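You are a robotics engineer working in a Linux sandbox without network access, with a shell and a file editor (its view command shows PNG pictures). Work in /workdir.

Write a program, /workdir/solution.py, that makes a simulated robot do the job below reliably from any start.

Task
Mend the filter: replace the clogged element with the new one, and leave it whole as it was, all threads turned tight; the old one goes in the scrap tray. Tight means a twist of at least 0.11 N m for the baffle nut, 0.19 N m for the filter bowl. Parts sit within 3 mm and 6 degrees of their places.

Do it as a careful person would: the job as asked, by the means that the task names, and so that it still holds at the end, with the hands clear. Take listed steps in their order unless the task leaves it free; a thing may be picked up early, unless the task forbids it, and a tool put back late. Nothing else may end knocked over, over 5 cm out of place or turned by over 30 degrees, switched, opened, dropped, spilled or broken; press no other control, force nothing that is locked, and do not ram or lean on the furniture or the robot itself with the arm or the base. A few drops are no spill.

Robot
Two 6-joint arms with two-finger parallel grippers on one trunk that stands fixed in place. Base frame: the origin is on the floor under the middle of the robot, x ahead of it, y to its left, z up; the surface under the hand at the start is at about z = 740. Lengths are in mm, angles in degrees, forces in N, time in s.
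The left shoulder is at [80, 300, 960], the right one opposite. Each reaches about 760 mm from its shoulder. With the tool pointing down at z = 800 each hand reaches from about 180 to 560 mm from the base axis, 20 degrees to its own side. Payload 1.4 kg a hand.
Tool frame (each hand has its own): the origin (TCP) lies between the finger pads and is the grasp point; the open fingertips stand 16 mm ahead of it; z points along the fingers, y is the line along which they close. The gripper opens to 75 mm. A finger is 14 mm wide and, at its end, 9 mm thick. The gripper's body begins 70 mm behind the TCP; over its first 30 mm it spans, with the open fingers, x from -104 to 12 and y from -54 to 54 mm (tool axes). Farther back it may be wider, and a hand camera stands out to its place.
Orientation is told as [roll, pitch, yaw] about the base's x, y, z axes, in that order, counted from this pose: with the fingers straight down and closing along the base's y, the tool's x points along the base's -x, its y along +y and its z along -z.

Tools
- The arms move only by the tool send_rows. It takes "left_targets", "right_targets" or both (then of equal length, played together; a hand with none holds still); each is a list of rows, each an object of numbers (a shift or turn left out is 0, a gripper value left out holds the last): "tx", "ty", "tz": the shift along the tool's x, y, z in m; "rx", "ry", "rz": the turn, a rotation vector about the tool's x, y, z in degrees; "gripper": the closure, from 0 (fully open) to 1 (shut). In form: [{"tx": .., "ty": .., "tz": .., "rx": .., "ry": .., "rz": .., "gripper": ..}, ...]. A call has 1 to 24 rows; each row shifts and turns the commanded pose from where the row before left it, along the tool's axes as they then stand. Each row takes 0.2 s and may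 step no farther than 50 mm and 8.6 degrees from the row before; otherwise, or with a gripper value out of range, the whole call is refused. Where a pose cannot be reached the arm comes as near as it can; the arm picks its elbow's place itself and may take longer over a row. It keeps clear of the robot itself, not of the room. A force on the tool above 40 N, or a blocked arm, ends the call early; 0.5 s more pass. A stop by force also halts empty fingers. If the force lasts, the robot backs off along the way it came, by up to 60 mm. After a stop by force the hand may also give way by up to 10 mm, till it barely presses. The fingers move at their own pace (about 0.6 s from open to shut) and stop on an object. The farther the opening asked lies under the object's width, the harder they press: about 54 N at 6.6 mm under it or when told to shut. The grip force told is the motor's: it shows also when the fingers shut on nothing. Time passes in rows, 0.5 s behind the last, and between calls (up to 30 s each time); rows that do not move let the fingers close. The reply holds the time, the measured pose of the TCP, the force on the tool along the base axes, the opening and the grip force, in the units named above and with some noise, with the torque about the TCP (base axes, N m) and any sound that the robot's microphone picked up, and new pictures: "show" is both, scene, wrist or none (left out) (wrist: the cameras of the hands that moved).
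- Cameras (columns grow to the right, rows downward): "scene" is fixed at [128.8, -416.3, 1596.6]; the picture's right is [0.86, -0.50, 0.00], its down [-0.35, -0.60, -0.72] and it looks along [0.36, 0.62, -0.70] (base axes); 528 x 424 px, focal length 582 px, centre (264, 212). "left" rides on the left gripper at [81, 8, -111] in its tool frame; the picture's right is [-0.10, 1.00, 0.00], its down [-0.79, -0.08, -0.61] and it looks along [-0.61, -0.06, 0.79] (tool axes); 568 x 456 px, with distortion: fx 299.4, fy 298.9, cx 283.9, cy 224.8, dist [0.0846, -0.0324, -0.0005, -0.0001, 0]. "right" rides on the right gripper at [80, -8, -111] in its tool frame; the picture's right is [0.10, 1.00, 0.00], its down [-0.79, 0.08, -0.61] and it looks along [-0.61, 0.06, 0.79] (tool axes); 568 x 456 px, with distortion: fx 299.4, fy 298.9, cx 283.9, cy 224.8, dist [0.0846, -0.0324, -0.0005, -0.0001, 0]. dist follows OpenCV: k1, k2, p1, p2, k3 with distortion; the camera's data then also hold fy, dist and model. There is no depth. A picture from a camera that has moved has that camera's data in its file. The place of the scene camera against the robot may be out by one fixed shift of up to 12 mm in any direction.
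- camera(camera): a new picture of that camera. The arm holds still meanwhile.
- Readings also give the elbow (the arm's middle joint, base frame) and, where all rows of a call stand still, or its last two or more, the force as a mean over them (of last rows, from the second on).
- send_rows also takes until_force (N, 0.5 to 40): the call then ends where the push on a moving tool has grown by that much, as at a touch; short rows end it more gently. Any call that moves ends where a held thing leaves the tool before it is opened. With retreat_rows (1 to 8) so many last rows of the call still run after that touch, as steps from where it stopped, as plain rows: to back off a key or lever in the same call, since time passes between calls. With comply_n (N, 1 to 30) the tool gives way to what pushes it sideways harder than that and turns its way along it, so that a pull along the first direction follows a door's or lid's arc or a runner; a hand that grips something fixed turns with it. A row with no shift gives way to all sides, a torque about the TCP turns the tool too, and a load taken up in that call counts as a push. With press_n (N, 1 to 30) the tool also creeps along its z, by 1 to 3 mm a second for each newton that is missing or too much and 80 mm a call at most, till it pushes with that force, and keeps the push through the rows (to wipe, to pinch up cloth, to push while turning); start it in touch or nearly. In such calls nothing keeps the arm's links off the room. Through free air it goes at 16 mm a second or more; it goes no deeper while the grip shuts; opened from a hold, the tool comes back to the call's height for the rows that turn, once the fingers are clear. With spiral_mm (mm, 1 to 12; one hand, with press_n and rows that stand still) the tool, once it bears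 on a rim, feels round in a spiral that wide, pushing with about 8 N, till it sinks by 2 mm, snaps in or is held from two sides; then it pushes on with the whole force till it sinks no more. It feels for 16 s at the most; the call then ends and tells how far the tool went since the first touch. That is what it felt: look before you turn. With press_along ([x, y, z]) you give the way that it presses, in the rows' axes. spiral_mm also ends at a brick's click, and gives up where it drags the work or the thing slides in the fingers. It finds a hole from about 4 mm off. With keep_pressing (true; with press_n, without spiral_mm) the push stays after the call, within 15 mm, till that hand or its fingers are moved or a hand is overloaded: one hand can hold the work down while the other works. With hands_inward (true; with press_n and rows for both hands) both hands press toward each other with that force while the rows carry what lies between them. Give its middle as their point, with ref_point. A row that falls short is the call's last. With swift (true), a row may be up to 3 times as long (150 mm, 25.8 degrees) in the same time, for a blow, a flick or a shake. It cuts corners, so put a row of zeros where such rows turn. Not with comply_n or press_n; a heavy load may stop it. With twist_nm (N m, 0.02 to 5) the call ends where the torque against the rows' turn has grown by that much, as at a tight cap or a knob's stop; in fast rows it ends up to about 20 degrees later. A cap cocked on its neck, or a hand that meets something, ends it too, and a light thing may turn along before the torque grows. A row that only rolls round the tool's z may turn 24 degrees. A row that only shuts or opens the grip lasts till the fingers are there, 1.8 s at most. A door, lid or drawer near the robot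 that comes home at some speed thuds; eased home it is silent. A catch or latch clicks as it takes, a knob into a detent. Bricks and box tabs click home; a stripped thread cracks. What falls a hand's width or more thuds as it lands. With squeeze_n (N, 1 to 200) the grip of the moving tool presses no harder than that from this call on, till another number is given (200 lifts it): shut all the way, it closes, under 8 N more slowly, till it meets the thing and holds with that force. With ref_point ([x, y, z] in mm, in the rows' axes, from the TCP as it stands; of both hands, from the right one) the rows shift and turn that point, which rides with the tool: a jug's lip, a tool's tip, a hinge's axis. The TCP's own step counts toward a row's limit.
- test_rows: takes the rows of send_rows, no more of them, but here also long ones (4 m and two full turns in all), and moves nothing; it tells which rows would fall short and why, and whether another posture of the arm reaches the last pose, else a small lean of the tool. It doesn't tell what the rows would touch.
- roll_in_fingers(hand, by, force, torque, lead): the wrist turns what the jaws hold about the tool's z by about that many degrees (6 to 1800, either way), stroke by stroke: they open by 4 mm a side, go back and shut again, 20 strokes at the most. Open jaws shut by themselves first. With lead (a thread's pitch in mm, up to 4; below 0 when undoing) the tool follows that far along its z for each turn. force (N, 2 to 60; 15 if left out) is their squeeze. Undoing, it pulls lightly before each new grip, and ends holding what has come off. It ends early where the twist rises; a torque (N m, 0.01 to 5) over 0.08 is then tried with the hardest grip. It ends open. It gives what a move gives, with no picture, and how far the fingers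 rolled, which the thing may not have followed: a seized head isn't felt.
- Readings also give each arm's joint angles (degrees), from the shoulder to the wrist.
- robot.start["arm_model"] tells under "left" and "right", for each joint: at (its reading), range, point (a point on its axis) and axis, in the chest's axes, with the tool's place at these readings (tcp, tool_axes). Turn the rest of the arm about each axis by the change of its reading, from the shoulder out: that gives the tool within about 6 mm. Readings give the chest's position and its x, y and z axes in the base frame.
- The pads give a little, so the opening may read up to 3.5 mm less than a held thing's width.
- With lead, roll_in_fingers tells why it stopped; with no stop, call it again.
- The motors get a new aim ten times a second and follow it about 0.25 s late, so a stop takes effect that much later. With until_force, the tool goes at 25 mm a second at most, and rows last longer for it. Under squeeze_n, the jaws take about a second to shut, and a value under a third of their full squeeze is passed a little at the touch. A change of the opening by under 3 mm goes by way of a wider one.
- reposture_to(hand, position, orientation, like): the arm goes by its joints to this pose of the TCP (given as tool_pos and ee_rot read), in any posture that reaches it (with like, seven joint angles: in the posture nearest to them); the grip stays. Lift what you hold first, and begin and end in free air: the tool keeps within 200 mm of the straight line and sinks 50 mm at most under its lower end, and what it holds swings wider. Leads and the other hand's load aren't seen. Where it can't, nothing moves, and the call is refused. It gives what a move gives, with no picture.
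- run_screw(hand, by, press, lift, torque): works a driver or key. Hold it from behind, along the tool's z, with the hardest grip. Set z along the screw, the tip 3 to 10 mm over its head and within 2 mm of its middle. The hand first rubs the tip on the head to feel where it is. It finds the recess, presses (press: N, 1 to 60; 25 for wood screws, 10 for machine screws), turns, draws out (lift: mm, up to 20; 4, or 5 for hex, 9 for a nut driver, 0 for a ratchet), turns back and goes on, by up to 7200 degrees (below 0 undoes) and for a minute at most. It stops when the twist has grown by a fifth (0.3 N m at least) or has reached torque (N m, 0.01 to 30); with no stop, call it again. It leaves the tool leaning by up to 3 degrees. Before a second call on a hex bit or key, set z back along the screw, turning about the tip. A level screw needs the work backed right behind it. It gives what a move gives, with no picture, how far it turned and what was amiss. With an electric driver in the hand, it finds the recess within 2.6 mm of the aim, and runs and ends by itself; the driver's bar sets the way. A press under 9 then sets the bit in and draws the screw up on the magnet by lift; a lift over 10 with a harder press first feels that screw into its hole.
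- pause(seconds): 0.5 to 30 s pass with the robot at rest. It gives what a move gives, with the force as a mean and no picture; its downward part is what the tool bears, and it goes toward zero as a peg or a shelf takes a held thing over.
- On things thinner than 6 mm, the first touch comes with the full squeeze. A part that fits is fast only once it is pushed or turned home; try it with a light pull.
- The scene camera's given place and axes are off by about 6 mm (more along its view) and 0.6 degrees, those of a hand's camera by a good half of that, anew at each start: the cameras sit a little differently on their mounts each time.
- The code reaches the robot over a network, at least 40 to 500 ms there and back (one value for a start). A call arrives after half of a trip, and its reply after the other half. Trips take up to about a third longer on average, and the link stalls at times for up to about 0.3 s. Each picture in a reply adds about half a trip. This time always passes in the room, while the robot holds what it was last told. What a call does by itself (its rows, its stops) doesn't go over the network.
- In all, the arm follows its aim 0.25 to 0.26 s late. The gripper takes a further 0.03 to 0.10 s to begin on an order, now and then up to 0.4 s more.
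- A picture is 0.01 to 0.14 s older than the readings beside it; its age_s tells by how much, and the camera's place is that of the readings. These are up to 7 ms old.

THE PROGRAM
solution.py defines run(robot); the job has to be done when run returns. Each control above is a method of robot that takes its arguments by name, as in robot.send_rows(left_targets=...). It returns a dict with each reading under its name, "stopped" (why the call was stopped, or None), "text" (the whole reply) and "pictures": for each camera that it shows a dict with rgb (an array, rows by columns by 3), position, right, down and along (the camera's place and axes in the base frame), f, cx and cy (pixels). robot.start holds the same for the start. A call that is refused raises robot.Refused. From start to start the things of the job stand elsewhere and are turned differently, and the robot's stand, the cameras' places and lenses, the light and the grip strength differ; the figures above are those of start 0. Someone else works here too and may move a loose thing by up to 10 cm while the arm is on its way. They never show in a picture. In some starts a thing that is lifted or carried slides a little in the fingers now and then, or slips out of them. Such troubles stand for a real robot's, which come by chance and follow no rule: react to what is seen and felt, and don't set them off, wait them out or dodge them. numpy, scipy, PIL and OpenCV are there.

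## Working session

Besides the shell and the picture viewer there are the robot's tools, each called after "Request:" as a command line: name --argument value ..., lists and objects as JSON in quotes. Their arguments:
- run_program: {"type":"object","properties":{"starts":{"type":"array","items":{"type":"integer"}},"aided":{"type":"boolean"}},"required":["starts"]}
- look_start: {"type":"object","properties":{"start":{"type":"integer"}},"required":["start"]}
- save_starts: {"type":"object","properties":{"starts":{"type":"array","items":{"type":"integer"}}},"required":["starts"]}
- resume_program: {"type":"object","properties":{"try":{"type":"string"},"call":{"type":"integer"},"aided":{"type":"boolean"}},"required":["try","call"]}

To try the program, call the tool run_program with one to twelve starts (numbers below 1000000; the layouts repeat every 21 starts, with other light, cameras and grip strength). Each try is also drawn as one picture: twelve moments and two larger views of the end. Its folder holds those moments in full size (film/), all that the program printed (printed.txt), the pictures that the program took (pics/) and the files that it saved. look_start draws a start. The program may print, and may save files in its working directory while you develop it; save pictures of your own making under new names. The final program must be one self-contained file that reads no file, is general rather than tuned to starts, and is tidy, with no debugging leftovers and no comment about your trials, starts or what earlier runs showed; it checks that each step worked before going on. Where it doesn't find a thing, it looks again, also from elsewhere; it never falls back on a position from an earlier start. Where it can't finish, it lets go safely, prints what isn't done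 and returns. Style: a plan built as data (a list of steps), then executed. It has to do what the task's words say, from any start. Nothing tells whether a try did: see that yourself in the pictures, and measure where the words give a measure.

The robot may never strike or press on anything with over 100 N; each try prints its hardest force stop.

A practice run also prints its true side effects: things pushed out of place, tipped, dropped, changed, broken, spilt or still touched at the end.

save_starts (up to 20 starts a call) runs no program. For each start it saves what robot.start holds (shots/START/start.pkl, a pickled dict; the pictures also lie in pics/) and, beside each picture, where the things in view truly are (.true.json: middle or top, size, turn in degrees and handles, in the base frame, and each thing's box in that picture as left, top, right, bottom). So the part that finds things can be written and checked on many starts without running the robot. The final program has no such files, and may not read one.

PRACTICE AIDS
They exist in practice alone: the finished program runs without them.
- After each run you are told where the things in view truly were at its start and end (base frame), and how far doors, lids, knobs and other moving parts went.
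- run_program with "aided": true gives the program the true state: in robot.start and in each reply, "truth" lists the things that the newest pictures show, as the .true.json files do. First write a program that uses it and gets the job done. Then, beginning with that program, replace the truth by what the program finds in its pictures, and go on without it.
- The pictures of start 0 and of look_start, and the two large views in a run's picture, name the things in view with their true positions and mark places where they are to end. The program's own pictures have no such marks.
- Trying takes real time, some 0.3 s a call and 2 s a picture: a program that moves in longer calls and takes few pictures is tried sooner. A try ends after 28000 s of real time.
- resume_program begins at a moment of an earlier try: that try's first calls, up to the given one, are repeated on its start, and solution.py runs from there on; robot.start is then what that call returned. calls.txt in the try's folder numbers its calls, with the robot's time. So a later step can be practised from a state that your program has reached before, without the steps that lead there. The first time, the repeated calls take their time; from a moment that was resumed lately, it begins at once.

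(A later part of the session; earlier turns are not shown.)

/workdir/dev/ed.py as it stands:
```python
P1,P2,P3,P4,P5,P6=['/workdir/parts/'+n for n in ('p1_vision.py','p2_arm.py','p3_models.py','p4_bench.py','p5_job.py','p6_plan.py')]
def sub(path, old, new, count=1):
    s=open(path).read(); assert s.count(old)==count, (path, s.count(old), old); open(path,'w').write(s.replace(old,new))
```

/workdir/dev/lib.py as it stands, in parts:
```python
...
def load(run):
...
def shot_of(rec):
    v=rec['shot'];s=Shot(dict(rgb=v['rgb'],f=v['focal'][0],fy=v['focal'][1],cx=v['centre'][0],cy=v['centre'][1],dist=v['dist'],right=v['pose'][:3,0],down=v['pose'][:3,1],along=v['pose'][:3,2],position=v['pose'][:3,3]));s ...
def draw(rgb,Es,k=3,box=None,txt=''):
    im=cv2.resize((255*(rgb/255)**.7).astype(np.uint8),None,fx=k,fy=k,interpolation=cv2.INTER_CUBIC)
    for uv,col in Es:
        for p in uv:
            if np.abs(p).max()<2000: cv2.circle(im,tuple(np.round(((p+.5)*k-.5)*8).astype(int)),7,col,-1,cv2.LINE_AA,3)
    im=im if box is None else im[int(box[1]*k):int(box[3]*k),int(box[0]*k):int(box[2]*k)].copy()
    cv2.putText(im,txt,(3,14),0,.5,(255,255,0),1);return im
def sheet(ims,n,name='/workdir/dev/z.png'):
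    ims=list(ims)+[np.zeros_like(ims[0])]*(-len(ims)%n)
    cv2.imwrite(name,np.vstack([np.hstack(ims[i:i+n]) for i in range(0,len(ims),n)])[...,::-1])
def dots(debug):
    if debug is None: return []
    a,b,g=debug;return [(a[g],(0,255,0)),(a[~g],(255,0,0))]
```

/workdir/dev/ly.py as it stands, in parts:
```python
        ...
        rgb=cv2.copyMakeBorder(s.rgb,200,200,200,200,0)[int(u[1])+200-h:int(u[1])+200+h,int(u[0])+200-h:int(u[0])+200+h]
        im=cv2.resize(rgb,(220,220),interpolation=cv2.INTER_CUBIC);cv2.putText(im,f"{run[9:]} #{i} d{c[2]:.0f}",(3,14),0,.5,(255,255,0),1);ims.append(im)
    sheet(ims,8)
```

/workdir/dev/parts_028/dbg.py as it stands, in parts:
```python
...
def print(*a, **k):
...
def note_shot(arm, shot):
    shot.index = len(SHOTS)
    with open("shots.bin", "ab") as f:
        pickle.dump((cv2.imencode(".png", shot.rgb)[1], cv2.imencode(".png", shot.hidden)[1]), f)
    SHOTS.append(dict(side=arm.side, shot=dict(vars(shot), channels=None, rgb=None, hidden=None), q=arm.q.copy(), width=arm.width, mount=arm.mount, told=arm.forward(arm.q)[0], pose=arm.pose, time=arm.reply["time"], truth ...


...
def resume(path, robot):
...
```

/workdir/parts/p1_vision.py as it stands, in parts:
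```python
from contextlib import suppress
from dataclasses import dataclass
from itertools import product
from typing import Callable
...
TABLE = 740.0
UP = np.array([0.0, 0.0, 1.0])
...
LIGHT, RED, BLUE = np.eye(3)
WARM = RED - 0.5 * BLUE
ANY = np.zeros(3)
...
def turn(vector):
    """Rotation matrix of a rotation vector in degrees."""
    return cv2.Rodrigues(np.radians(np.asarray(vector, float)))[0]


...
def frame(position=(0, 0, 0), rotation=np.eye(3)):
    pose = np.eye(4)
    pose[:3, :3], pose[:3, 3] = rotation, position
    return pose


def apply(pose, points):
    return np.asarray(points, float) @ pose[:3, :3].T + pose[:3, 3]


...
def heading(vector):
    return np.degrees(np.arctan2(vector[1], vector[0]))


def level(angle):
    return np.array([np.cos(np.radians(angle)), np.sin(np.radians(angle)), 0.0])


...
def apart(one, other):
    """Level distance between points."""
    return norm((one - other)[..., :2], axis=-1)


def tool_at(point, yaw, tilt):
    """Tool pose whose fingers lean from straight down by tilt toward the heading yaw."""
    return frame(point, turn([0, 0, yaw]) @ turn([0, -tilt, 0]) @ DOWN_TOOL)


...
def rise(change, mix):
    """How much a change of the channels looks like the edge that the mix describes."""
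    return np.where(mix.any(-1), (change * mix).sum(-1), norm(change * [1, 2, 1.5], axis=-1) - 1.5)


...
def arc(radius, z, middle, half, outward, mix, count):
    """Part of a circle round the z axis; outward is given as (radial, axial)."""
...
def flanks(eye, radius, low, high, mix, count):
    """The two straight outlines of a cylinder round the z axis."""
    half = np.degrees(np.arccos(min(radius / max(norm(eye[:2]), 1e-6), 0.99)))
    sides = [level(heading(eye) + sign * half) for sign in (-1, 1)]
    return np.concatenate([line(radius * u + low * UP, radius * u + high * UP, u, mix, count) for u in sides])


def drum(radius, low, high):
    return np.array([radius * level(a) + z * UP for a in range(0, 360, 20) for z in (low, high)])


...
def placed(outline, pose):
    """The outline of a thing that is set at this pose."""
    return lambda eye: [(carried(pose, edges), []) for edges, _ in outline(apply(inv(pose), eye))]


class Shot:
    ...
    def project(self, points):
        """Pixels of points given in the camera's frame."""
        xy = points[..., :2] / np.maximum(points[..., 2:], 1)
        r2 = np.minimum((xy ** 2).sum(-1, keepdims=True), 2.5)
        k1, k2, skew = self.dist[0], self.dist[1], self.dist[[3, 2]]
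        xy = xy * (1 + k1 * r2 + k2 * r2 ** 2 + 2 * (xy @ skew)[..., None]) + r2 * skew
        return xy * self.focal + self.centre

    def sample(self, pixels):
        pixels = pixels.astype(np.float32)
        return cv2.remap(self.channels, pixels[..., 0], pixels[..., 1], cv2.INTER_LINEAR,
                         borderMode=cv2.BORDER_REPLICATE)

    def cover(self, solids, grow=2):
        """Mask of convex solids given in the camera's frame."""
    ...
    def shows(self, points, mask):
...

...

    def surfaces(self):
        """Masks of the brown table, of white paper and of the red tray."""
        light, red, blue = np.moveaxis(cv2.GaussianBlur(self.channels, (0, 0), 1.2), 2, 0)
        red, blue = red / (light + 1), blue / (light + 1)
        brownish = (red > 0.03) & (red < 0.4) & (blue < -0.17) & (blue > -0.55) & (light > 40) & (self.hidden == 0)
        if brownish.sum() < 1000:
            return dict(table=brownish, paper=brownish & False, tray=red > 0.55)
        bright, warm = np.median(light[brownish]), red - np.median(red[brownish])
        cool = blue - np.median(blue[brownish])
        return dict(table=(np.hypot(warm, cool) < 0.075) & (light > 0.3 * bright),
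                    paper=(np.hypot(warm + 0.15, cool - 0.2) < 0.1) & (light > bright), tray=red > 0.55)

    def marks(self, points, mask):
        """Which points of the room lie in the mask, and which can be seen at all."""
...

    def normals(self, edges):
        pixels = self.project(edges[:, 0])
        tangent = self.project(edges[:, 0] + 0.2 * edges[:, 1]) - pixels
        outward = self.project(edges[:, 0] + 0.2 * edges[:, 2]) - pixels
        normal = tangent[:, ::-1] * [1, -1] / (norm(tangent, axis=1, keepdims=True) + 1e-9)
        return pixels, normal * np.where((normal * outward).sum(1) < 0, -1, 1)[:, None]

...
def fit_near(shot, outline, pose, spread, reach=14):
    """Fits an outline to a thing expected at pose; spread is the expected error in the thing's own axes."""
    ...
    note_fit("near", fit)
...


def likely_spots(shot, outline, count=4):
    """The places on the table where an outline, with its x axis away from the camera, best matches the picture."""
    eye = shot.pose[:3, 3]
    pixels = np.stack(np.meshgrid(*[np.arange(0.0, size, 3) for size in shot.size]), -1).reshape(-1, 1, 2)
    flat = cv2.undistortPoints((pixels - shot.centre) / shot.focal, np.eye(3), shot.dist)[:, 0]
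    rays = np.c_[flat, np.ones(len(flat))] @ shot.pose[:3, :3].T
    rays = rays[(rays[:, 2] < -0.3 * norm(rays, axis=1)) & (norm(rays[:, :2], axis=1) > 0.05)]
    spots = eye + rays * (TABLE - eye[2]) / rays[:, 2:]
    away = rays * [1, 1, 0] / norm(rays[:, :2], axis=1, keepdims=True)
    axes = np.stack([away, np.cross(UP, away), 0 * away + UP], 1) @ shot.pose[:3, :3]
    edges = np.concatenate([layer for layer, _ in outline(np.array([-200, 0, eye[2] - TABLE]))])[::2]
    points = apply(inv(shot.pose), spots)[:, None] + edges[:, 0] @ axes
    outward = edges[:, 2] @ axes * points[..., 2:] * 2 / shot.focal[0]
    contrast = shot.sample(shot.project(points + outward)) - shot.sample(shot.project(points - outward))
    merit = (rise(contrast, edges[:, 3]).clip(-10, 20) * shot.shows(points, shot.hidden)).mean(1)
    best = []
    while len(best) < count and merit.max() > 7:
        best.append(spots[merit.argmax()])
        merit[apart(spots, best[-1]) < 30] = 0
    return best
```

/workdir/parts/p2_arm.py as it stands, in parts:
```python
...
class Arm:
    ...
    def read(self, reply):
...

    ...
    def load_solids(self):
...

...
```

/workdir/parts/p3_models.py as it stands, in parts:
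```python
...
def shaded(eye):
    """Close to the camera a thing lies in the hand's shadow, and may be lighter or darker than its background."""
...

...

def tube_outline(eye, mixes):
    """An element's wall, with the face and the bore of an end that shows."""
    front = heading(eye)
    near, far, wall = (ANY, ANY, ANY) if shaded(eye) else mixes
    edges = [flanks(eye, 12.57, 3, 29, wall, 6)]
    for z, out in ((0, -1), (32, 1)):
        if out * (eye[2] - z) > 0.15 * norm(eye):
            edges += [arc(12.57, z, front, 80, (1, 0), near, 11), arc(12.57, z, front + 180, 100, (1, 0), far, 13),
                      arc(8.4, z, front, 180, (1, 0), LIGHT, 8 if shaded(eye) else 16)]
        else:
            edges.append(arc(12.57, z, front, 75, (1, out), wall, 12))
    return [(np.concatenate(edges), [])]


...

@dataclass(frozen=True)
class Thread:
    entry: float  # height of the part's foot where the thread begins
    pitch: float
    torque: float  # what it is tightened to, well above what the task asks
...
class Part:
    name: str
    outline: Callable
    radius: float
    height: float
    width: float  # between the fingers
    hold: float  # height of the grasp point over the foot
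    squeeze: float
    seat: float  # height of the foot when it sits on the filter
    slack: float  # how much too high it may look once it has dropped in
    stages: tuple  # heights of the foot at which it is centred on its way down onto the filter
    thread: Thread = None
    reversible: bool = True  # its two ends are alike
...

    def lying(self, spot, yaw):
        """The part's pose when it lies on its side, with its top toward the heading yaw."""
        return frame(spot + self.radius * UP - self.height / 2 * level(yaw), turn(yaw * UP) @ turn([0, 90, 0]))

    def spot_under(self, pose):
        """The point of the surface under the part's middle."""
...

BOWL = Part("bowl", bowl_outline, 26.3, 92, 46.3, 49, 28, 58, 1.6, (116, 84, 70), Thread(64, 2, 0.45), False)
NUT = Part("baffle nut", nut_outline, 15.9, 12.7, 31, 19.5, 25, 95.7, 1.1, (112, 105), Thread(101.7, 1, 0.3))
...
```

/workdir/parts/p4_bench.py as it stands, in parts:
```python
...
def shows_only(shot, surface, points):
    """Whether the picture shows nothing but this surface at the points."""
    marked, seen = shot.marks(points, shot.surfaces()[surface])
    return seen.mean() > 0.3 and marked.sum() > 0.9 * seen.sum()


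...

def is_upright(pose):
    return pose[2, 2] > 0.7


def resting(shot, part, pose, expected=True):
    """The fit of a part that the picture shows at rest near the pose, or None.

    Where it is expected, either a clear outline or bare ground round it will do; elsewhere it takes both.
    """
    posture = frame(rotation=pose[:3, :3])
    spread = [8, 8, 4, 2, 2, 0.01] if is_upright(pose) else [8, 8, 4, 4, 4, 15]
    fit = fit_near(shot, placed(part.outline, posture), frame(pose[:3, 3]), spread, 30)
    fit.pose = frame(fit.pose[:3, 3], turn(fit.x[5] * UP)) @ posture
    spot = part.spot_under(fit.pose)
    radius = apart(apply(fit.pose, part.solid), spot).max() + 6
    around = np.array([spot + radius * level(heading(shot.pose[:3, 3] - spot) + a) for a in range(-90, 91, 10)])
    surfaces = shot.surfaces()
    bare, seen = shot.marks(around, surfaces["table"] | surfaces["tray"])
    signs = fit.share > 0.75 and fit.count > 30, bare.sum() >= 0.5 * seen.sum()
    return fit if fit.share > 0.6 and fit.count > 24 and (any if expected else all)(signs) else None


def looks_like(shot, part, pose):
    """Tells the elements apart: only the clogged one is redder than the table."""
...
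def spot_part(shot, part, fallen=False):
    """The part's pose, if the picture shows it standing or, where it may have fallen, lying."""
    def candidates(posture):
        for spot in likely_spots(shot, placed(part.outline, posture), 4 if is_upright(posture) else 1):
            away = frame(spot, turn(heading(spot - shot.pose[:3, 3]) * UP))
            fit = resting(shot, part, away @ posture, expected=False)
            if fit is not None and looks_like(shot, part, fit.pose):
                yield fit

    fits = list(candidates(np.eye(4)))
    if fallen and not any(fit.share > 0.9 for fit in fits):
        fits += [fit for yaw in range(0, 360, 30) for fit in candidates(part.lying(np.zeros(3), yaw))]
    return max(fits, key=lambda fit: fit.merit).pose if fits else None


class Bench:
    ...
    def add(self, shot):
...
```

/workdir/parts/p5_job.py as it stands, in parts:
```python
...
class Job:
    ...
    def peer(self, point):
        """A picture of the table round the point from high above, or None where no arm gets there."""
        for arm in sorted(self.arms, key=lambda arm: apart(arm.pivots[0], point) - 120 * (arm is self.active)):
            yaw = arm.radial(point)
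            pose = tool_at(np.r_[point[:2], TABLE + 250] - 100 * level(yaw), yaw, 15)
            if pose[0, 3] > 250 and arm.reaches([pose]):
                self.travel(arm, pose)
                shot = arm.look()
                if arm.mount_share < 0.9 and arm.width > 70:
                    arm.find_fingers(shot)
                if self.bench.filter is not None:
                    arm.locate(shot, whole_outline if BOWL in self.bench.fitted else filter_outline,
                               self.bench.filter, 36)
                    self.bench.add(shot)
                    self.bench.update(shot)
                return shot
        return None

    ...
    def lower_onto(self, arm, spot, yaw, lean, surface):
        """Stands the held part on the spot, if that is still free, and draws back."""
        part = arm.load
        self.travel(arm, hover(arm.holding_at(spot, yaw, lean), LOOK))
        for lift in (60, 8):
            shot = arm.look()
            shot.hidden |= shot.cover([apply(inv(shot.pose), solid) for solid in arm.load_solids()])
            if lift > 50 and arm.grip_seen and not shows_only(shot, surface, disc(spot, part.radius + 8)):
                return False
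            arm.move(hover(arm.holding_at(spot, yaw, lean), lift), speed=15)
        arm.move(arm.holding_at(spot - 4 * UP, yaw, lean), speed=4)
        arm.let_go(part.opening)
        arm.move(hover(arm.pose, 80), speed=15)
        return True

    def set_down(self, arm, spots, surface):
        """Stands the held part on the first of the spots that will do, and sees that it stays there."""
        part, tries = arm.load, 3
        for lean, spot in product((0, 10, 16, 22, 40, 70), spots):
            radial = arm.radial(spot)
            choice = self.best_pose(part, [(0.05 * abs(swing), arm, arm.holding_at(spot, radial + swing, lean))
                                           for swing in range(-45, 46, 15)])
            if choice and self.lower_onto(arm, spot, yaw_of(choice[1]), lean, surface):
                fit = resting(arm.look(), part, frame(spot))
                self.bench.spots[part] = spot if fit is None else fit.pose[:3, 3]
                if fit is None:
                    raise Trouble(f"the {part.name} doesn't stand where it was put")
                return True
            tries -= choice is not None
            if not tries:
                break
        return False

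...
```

View /workdir/dev/z.png

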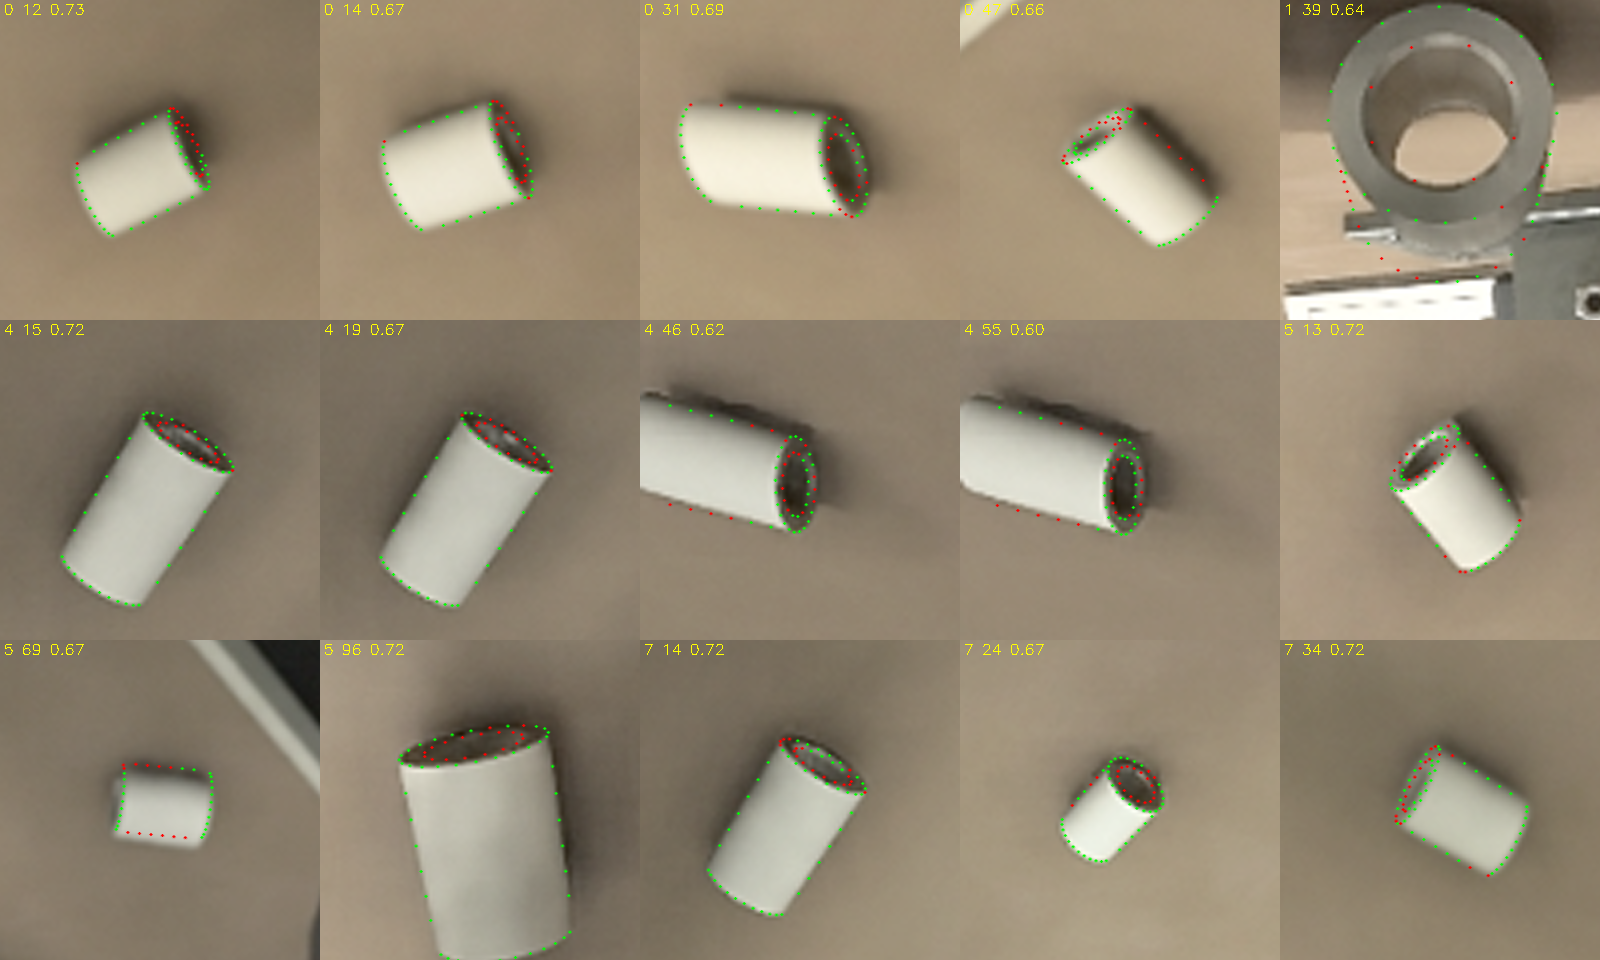

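```bash
cd /workdir; cp -r parts dev/parts_029; cat > /tmp/e.py <<'E'
exec(open('dev/ed.py').read())
sub(P1,'from itertools import product','from functools import cached_property\nfrom itertools import product')
sub(P1,'''    def surfaces(self):''','''    @cached_property
    def surfaces(self):''')
sub(P1,'''    def normals(self, edges):''','''    def bare_round(self, spots, radius):
        """Whether bare table or tray shows round the near side of the spots."""
        toward = (self.pose[:3, 3] - spots) * [1, 1, 0]
        toward /= norm(toward, axis=-1, keepdims=True)
        ring = np.array([spots + radius * toward @ turn(angle * UP) for angle in range(-90, 91, 15)])
        bare, seen = self.marks(ring, self.surfaces["table"] | self.surfaces["tray"])
        return bare.sum(0) >= 0.5 * seen.sum(0)

    def hide(self, solids):
        """Leaves out of account what these solids of the room cover."""
        self.hidden |= self.cover([apply(inv(self.pose), solid) for solid in solids])

    def normals(self, edges):''')
sub(P1,'''def likely_spots(shot, outline, count=4):
    """The places on the table where an outline, with its x axis away from the camera, best matches the picture."""
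''','''def likely_spots(shot, outline, count, room=None):
    """The places on the table where an outline, with its x axis away from the camera, best matches the picture.

    With room, only those count that have bare ground that far from them.
    """
''')
sub(P1,'''    away = rays * [1, 1, 0] / norm(rays[:, :2], axis=1, keepdims=True)
''','''    if room:
        wanted = shot.bare_round(spots, room) & (apart(spots, eye) < 450)
        spots, rays = spots[wanted], rays[wanted]
    if not len(spots):
        return []
    away = rays * [1, 1, 0] / norm(rays[:, :2], axis=1, keepdims=True)
''')
sub(P3,'''def tube_outline(eye, mixes):
    """An element's wall, with the face and the bore of an end that shows."""''','''def tube_outline(eye, mixes, bore=True):
    """An element's wall, with the face and the bore of an end that shows."""''')
sub(P3,'''            edges += [arc(12.57, z, front, 80, (1, 0), near, 11), arc(12.57, z, front + 180, 100, (1, 0), far, 13),
                      arc(8.4, z, front, 180, (1, 0), LIGHT, 8 if shaded(eye) else 16)]
''','''            edges += [arc(12.57, z, front, 80, (1, 0), near, 11), arc(12.57, z, front + 180, 100, (1, 0), far, 13)]
            edges += [arc(8.4, z, front, 180, (1, 0), LIGHT, 8 if shaded(eye) else 16)] * bore
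''')
sub(P3,'''

@dataclass(frozen=True)
class Thread:''','''

def fallen_tube_outline(eye):
    return tube_outline(eye, (ANY, ANY, ANY), bore=False)


@dataclass(frozen=True)
class Thread:''')
sub(P3,'''    outline: Callable
    radius''','''    outline: Callable
    fallen_outline: Callable
    radius''')
sub(P3,'''    def lying(self, spot, yaw):
        """The part's pose when it lies on its side, with its top toward the heading yaw."""
        return frame(spot + self.radius * UP - self.height / 2 * level(yaw), turn(yaw * UP) @ turn([0, 90, 0]))
''','''    def outline_at(self, pose):
        return placed(self.outline if is_upright(pose) else self.fallen_outline, pose)

    def lying(self, yaw):
        """The part's pose when it lies on its side over the origin, with its top toward the heading yaw."""
        return frame(self.radius * UP - self.height / 2 * level(yaw), turn(yaw * UP) @ turn([0, 90, 0]))

    def room(self, pose):
        """The radius of a circle on the table that stays clear of the part."""
        return apart(apply(pose, self.solid), self.spot_under(pose)).max() + 6
''')
s=open(P3).read();i=s.index('BOWL = Part(')
open(P3,'w').write(s[:i]+'''BOWL = Part("bowl", bowl_outline, bowl_outline, radius=26.3, height=92, width=46.3, hold=49, squeeze=28, seat=58,
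            slack=1.6, stages=(116, 84, 70), thread=Thread(entry=64, pitch=2, torque=0.45), reversible=False)
NUT = Part("baffle nut", nut_outline, nut_outline, radius=15.9, height=12.7, width=31, hold=19.5, squeeze=25,
           seat=95.7, slack=1.1, stages=(112, 105), thread=Thread(entry=101.7, pitch=1, torque=0.3))
ELEMENT = Part("new element", element_outline, fallen_tube_outline, radius=12.5, height=32, width=25, hold=26,
               squeeze=14, seat=63.7, slack=0.9, stages=(110, 80, 70))
CLOGGED = replace(ELEMENT, name="clogged element", outline=clogged_outline)
''')
sub(P1,'from dataclasses import dataclass','from dataclasses import dataclass, replace')
sub(P4,'''def is_upright(pose):
    return pose[2, 2] > 0.7


''','')
sub(P1,'''def tool_at(point''','''def is_upright(pose):
    return pose[2, 2] > 0.7


def tool_at(point''')
sub(P4,'''    fit = fit_near(shot, placed(part.outline, posture), frame(pose[:3, 3]), spread, 30)
    fit.pose = frame(fit.pose[:3, 3], turn(fit.x[5] * UP)) @ posture
    spot = part.spot_under(fit.pose)
    radius = apart(apply(fit.pose, part.solid), spot).max() + 6
    around = np.array([spot + radius * level(heading(shot.pose[:3, 3] - spot) + a) for a in range(-90, 91, 10)])
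    surfaces = shot.surfaces()
    bare, seen = shot.marks(around, surfaces["table"] | surfaces["tray"])
    signs = fit.share > 0.75 and fit.count > 30, bare.sum() >= 0.5 * seen.sum()
''','''    fit = fit_near(shot, part.outline_at(posture), frame(pose[:3, 3]), spread, 30)
    fit.pose = frame(fit.pose[:3, 3], turn(fit.x[5] * UP)) @ posture
    signs = fit.share > 0.75 and fit.count > 28, shot.bare_round(part.spot_under(fit.pose), part.room(pose))
''')
sub(P4,'''        for spot in likely_spots(shot, placed(part.outline, posture), 4 if is_upright(posture) else 1):''','''        for spot in likely_spots(shot, part.outline_at(posture), 4 if is_upright(posture) else 2, part.room(posture)):''')
sub(P4,'''        fits += [fit for yaw in range(0, 360, 30) for fit in candidates(part.lying(np.zeros(3), yaw))]''','''        fits += [fit for yaw in range(0, 180 if part.reversible else 360, 30) for fit in candidates(part.lying(yaw))]''')
s=open(P4).read().replace('surfaces()','surfaces');open(P4,'w').write(s)
sub(P4,'''        surfaces = shot.surfaces
        self.bare |= shot.marks(self.cells, surfaces["table"])[0]
        glass = shot.cover([apply(inv(shot.pose) @ self.filter, drum(32, 0, 160))]) > 0
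        behind = apply(inv(self.filter), self.cells)[..., 0] > 40
        self.paper |= behind & shot.marks(self.cells, surfaces["paper"] & ~glass)[0]
''','''        self.bare |= shot.marks(self.cells, shot.surfaces["table"])[0]
        behind = apply(inv(self.filter), self.cells)[..., 0] > 40
        self.paper |= behind & shot.marks(self.cells, shot.surfaces["paper"])[0]
''')
sub(P5,'''                    self.bench.add(shot)
''','''                    shot.hide([apply(self.bench.filter, drum(32, 0, 160))])
                    self.bench.add(shot)
''')
sub(P5,'''            shot.hidden |= shot.cover([apply(inv(shot.pose), solid) for solid in arm.load_solids()])
''','''            shot.hide(arm.load_solids())
''')
sub(P5,'''for swing in range(-45, 46, 15)])''','''for swing in range(-90, 91, 15)])''')
sub(P5,'''for lean, spot in product((0, 10, 16, 22, 40, 70), spots):''','''for lean, spot in product((0, 12, 22, 70), spots):''')
E
python3 /tmp/e.py; sed -i 's/shot=dict(vars(shot), channels=None/shot=dict(vars(shot), surfaces=None, channels=None/' parts/dbg.py
cat > dev/t.py <<'E'
import sys;sys.path.insert(0,'/workdir/dev')
from lib import *
import lib,time
note_fit=lib.note_fit=lambda *a:None
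cs=pickle.load(open('/tmp/lying.pkl','rb'))
bad=[];T=time.process_time();n=0;errs=[]
filt={}
for run,i,r,t in cs[::3]:
    s=shot_of(r);c=np.array(t['centre'])
    if run not in filt: filt[run]=resume(run+'/cp_1_fetch.pkl',None).bench.filter
    pose=frame(np.r_[c[:2],740])@ELEMENT.lying(t['yaw']+90)
    if r['pose'][2,3]<950:
        f=resting(s,ELEMENT,pose)
        if f is None: bad.append((run[9:],i,'near'))
        continue
    s.hide([apply(filt[run],drum(32,0,160))])
    p=spot_part(s,ELEMENT,True);n+=1
    if p is None: bad.append((run[9:],i,None,int(s.shows(apply(inv(s.pose)@pose,ELEMENT.solid),s.hidden).mean()*100)))
    else:
        e=apart(ELEMENT.spot_under(p),c);a=np.degrees(np.arccos(abs(p[:3,2]@pose[:3,2])));errs.append((e,a))
        if e>15 or a>15: bad.append((run[9:],i,int(e),int(a)))
print(n,(time.process_time()-T)/n,np.median(errs,0));print(bad)
E
python3 dev/t.py
```

```text
62 2.9708896728709675 [4.98 1.51]
[('4', 13, 25, 1), ('4', 46, None, 77), ('4', 55, None, 83), ('5', 55, None, 100), ('5', 67, None, 50), ('5', 88, None, 100), ('9', 34, None, 100), ('9', 43, None, 100), ('9', 50, None, 69), ('9', 62, 251, 37), ('9', 65, None, 66), ('9', 71, None, 58), ('9', 79, None, 100)]
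```

```bash
cd /workdir; cat > dev/t2.py <<'E'
import sys;sys.path.insert(0,'/workdir/dev')
from lib import *
import lib,time
cs=pickle.load(open('/tmp/lying.pkl','rb'))
want=[('5',55),('5',88),('9',34),('9',62),('9',79),('4',13)]
ims=[]
for run,i,r,t in cs:
    if (run[9:],i) not in want: continue
    F=[];lib.note_fit=lambda n,f:F.append(f)
    s=shot_of(r);s.hide([apply(resume(run+'/cp_1_fetch.pkl',None).bench.filter,drum(32,0,160))])
    p=spot_part(s,ELEMENT,True)
    print(run,i,t['centre'],s.pose[:3,3],apart(np.array(t['centre']),s.pose[:3,3]),[(f.pose[:2,3].round(),round(f.share,2),int(f.count)) for f in sorted(F,key=lambda f:-f.merit)[:3]])
    rgb=s.rgb.copy();rgb[s.surfaces['table']]//=2
    ims.append(draw(rgb,[e for f in F for e in dots(getattr(f,'debug',None))],1,None,f"{run[9:]} {i}"))
sheet(ims,3)
E
python3 dev/t2.py
```

```text
029_start4 13 [377.0, 125.0, 753.0] [ 235.31   -2.67 1072.5 ] 190.7259255639378 [(array([386.,  84.]), np.float64(0.92), 44), (array([386.,  84.]), np.float64(0.92), 44), (array([480., 326.]), np.float64(0.58), 28)]
029_start5 55 [350.0, 138.0, 753.0] [ 206.72  222.18 1081.56] 166.17842710598575 [(array([473., 265.]), np.float64(0.64), 23), (array([554., 187.]), np.float64(0.62), 30), (array([564., 173.]), np.float64(0.56), 27)]
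029_start5 88 [350.0, 138.0, 753.0] [ 205.91  220.24 1082.13] 165.912387562906 [(array([560., 172.]), np.float64(0.71), 34), (array([473., 264.]), np.float64(0.58), 21), (array([581., 167.]), np.float64(0.62), 30)]
029_start9 34 [497.0, 156.0, 753.0] [ 363.76  219.09 1070.63] 147.41785369497936 [(array([595., -17.]), np.float64(0.67), 24), (array([598., -20.]), np.float64(0.67), 24), (array([593.,  -6.]), np.float64(0.69), 33)]
029_start9 62 [351.0, 57.0, 753.0] [ 213.33  187.45 1073.04] 189.65801835527938 [(array([578., 126.]), np.float64(0.77), 37), (array([579., 126.]), np.float64(0.73), 35), (array([589., 144.]), np.float64(0.56), 27)]
029_start9 79 [351.0, 57.0, 753.0] [ 240.86  294.63 1072.51] 261.9153455155139 [(array([327.,  53.]), np.float64(0.78), 28), (array([575., 133.]), np.float64(0.72), 33), (array([574., 134.]), np.float64(0.71), 32)]
```

View /workdir/dev/z.png

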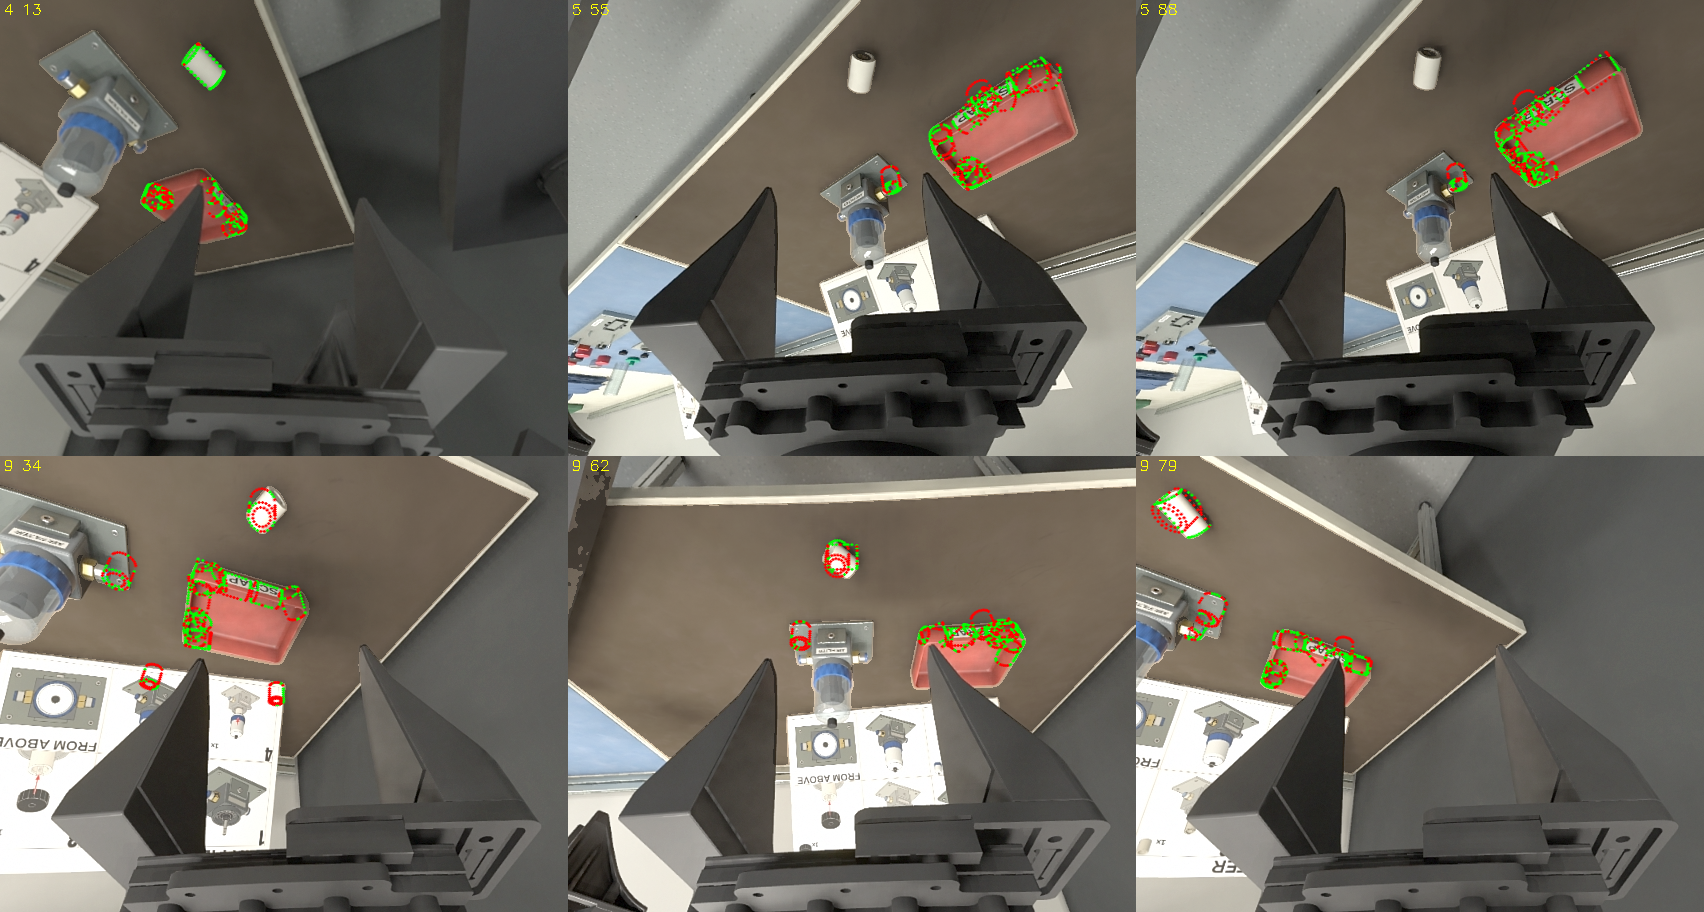

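```bash
cd /workdir; cat > dev/t2.py <<'E'
import sys;sys.path.insert(0,'/workdir/dev')
from lib import *
ims=[]
for run in ['028_start%d'%k for k in (6,8,12,15,16,17,19,20,21,25,26)]:
    d=load(run);got=0
    for i,r in enumerate(d['shots']):
        t=[t for t in r['truth'] or [] if t['name']=='clogged element' and 'centre' in t and t['centre'][2]<765]
        if not t: continue
        s=shot_of(r);c=apply(inv(s.pose),np.array(t[0]['centre']))
        if not s.shows(c[None],s.hidden)[0] or c[2]<170: continue
        u=s.project(c);h=int(45*300/c[2]);rgb=s.rgb.copy()
        m=rgb.copy();m[s.surfaces['table']]=(0,200,0);m[s.surfaces['tray']]=(0,0,200)
        for x in (rgb,m):
            x=cv2.copyMakeBorder(x,200,200,200,200,0)[int(u[1])+200-h:int(u[1])+200+h,int(u[0])+200-h:int(u[0])+200+h]
            im=cv2.resize(x,(200,200),interpolation=cv2.INTER_CUBIC);cv2.putText(im,f"{run[9:]} #{i} d{c[2]:.0f}",(3,14),0,.5,(255,255,0),1);ims.append(im)
        got+=1
        if got==2: break
sheet(ims[:40],8)
E
python3 dev/t2.py
```

```text
(no output)
```

View /workdir/dev/z.png

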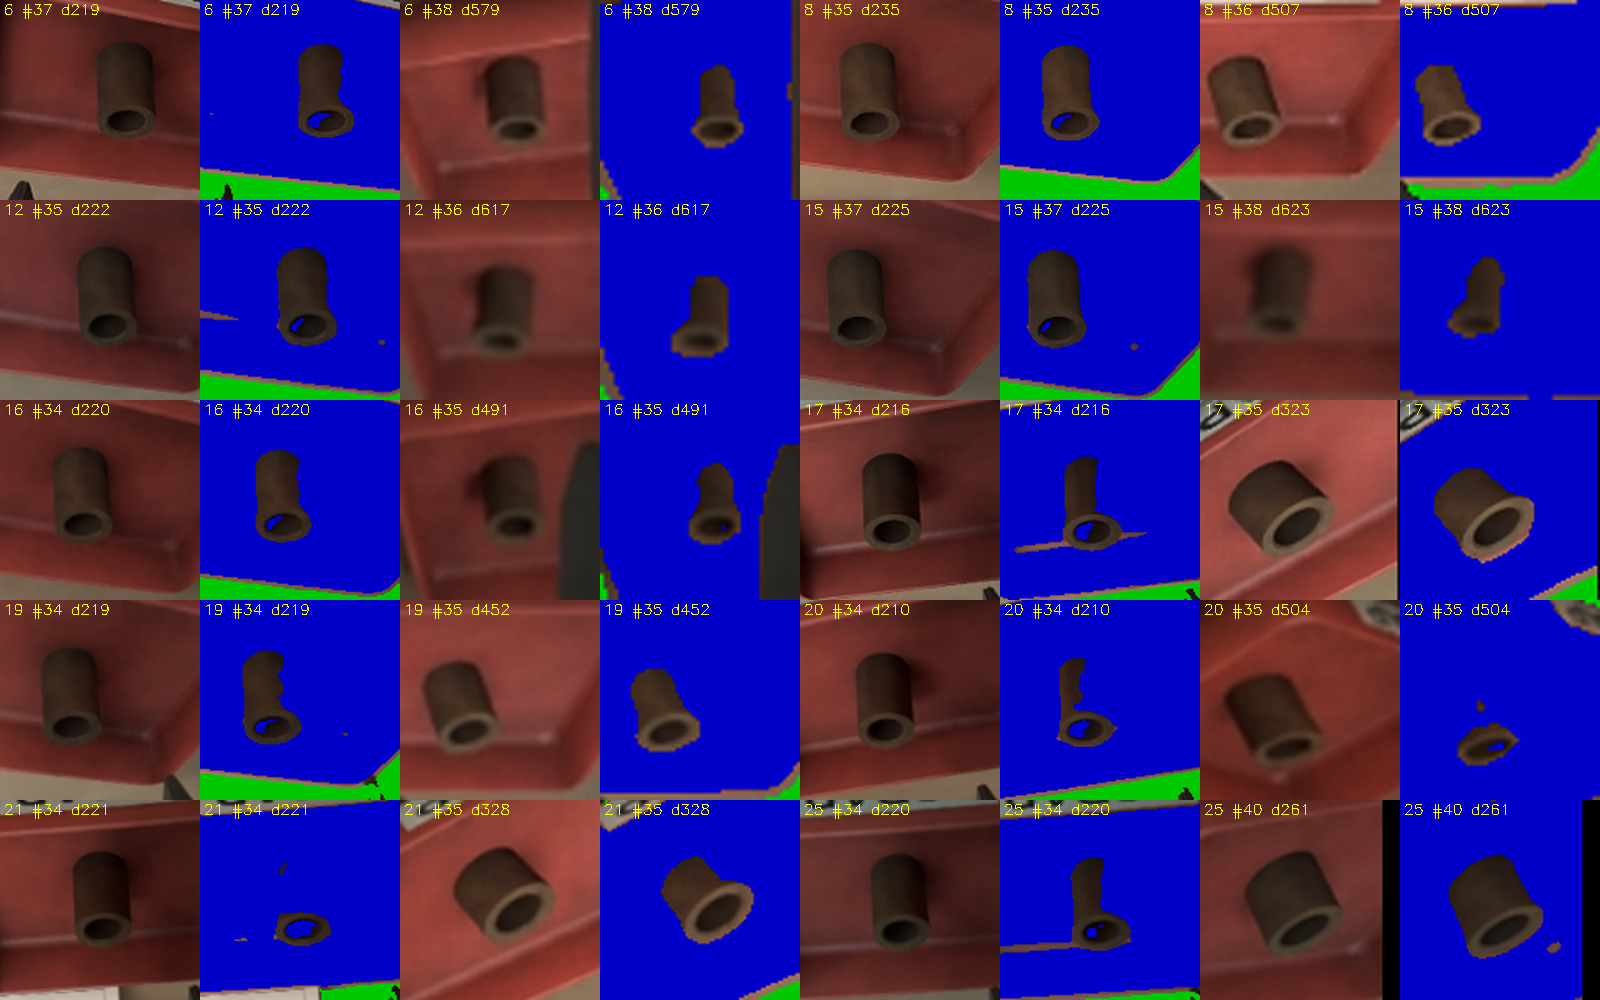

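```bash
cd /workdir; cat > /tmp/e.py <<'E'
exec(open('dev/ed.py').read())
s=open(P3).read();i=s.index('def tube_outline');j=s.index('@dataclass(frozen=True)\nclass Thread')
s=s[:i]+'''def tube_outline(near, far, wall, bore=True):
    """An element's outline: its wall, and the near and far rim and the bore of an end that shows."""
    def outline(eye):
        front, mixes = heading(eye), [ANY] * 3 if shaded(eye) else [near, far, wall]
        edges = [flanks(eye, 12.57, 3, 29, mixes[2], 6)]
        for z, out in ((0, -1), (32, 1)):
            if out * (eye[2] - z) > 0.15 * norm(eye):
                edges += [arc(12.57, z, front, 80, (1, 0), mixes[0], 11),
                          arc(12.57, z, front + 180, 100, (1, 0), mixes[1], 13)]
                edges += [arc(8.4, z, front, 180, (1, 0), LIGHT, 8 if shaded(eye) else 16)] * bore
            else:
                edges.append(arc(12.57, z, front, 75, (1, out), mixes[2], 12))
        return [(np.concatenate(edges), [])]
    return outline


'''+s[j:]
i=s.index('ELEMENT = Part(')
s=s[:i]+'''ELEMENT = Part("new element", tube_outline(-LIGHT, WARM - LIGHT, WARM), tube_outline(ANY, ANY, -LIGHT, bore=False),
               radius=12.5, height=32, width=25, hold=26, squeeze=14, seat=63.7, slack=0.9, stages=(110, 80, 70))
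CLOGGED = replace(ELEMENT, name="clogged element", outline=tube_outline(ANY, LIGHT, LIGHT),
                  fallen_outline=tube_outline(ANY, LIGHT, LIGHT, bore=False))
'''
open(P3,'w').write(s)
s=open(P1).read();i=s.index('def likely_spots')
s=s[:i]+'''def likely_spots(shot, outline, count, room=None):
    """The places on the table where an outline, with its x axis away from the camera, best matches the picture.

    With room, only those count that have bare ground that far from them.
    """
    eye = shot.pose[:3, 3]
    pixels = np.stack(np.meshgrid(*[np.arange(0.0, size, 3) for size in shot.size]), -1).reshape(-1, 1, 2)
    flat = cv2.undistortPoints((pixels - shot.centre) / shot.focal, np.eye(3), shot.dist)[:, 0]
    rays = np.c_[flat, np.ones(len(flat))] @ shot.pose[:3, :3].T
    rays = rays[(rays[:, 2] < -0.3 * norm(rays, axis=1)) & (norm(rays[:, :2], axis=1) > 0.05)]
    spots = eye + rays * (TABLE - eye[2]) / rays[:, 2:]
    away = rays * [1, 1, 0] / norm(rays[:, :2], axis=1, keepdims=True)
    axes = np.stack([away, np.cross(UP, away), 0 * away + UP], 1)
    edges = np.concatenate([layer for layer, _ in outline(np.array([-200, 0, eye[2] - TABLE]))])[::2]
    wanted = shot.marks(spots + np.median(edges[:, 0], 0) @ axes, ~shot.surfaces["table"])[0]
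    if room:
        wanted &= shot.bare_round(spots, room)
    if not wanted.any():
        return []
    spots, axes = spots[wanted], axes[wanted] @ shot.pose[:3, :3]
    points = apply(inv(shot.pose), spots)[:, None] + edges[:, 0] @ axes
    outward = edges[:, 2] @ axes * points[..., 2:] * 2 / shot.focal[0]
    contrast = shot.sample(shot.project(points + outward)) - shot.sample(shot.project(points - outward))
    merit = (rise(contrast, edges[:, 3]).clip(-10, 20) * shot.shows(points, shot.hidden)).mean(1)
    best = []
    while len(best) < count and merit.max() > 7:
        best.append(spots[merit.argmax()])
        merit[apart(spots, best[-1]) < 30] = 0
    return best
'''
open(P1,'w').write(s)
E
python3 /tmp/e.py; python3 dev/t.py
```

```text
62 2.7009177135967746 [5.3  1.68]
[('0', 47, None, 100), ('0', 56, None, 100), ('0', 65, None, 100), ('4', 13, 25, 1), ('4', 46, None, 77), ('4', 55, None, 83), ('5', 11, 'near'), ('5', 58, None, 100), ('5', 67, None, 50), ('9', 65, None, 66), ('9', 71, None, 58), ('9', 74, None, 100)]
```

```bash
cd /workdir; cat > dev/t2.py <<'E'
import sys;sys.path.insert(0,'/workdir/dev')
from lib import *
import lib,time
cs=pickle.load(open('/tmp/lying.pkl','rb'))
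want=[('0',47),('5',58),('9',74),('4',46),('5',11),('0',65)]
ims=[]
for run,i,r,t in cs:
    if (run[9:],i) not in want: continue
    F=[];lib.note_fit=lambda n,f:F.append(f)
    s=shot_of(r);s.hide([apply(resume(run+'/cp_1_fetch.pkl',None).bench.filter,drum(32,0,160))])
    p=spot_part(s,ELEMENT,True)
    print(run,i,t['centre'],[(f.pose[:2,3].round(),round(float(f.share),2),int(f.count),bool(s.bare_round(ELEMENT.spot_under(f.pose),ELEMENT.room(f.pose))),looks_like(s,ELEMENT,f.pose)) for f in sorted(F,key=lambda f:-f.merit)[:3]])
    rgb=s.rgb.copy();rgb[s.surfaces['table']]//=2
    ims.append(draw(rgb,[e for f in F for e in dots(getattr(f,'debug',None))],1,None,f"{run[9:]} {i}"))
sheet(ims,3)
E
python3 dev/t2.py
```

```text
029_start0 47 [354.0, -97.0, 753.0] [(array([337., -97.]), 0.73, 35, True, np.True_), (array([ 338., -100.]), 0.69, 33, True, np.True_), (array([ 630., -102.]), 0.62, 30, True, np.True_)]
029_start0 65 [354.0, -97.0, 753.0] [(array([336., -97.]), 0.73, 35, True, np.True_), (array([ 630., -103.]), 0.6, 29, True, np.True_), (array([630., -59.]), 0.62, 30, True, np.True_)]
029_start4 46 [378.0, -4.0, 753.0] [(array([ 708., -120.]), 0.62, 13, True, np.True_), (array([ 701., -159.]), 0.65, 31, True, np.True_), (array([ 699., -155.]), 0.67, 32, True, np.True_)]
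029_start5 11 [374.0, -74.0, 753.0] [(array([ 729., -262.]), 0.71, 20, True, np.True_), (array([978., 159.]), 0.69, 25, False, np.True_), (array([ 898., -331.]), 0.66, 19, True, np.True_)]
029_start5 58 [350.0, 138.0, 753.0] [(array([358., 122.]), 0.73, 35, True, np.True_), (array([357., 121.]), 0.73, 35, True, np.True_), (array([357., 120.]), 0.75, 36, True, np.True_)]
029_start9 74 [351.0, 57.0, 753.0] [(array([328.,  49.]), 0.78, 28, True, np.True_), (array([328.,  48.]), 0.64, 23, True, np.True_), (array([ 578., -601.]), 0.56, 27, True, np.True_)]
```

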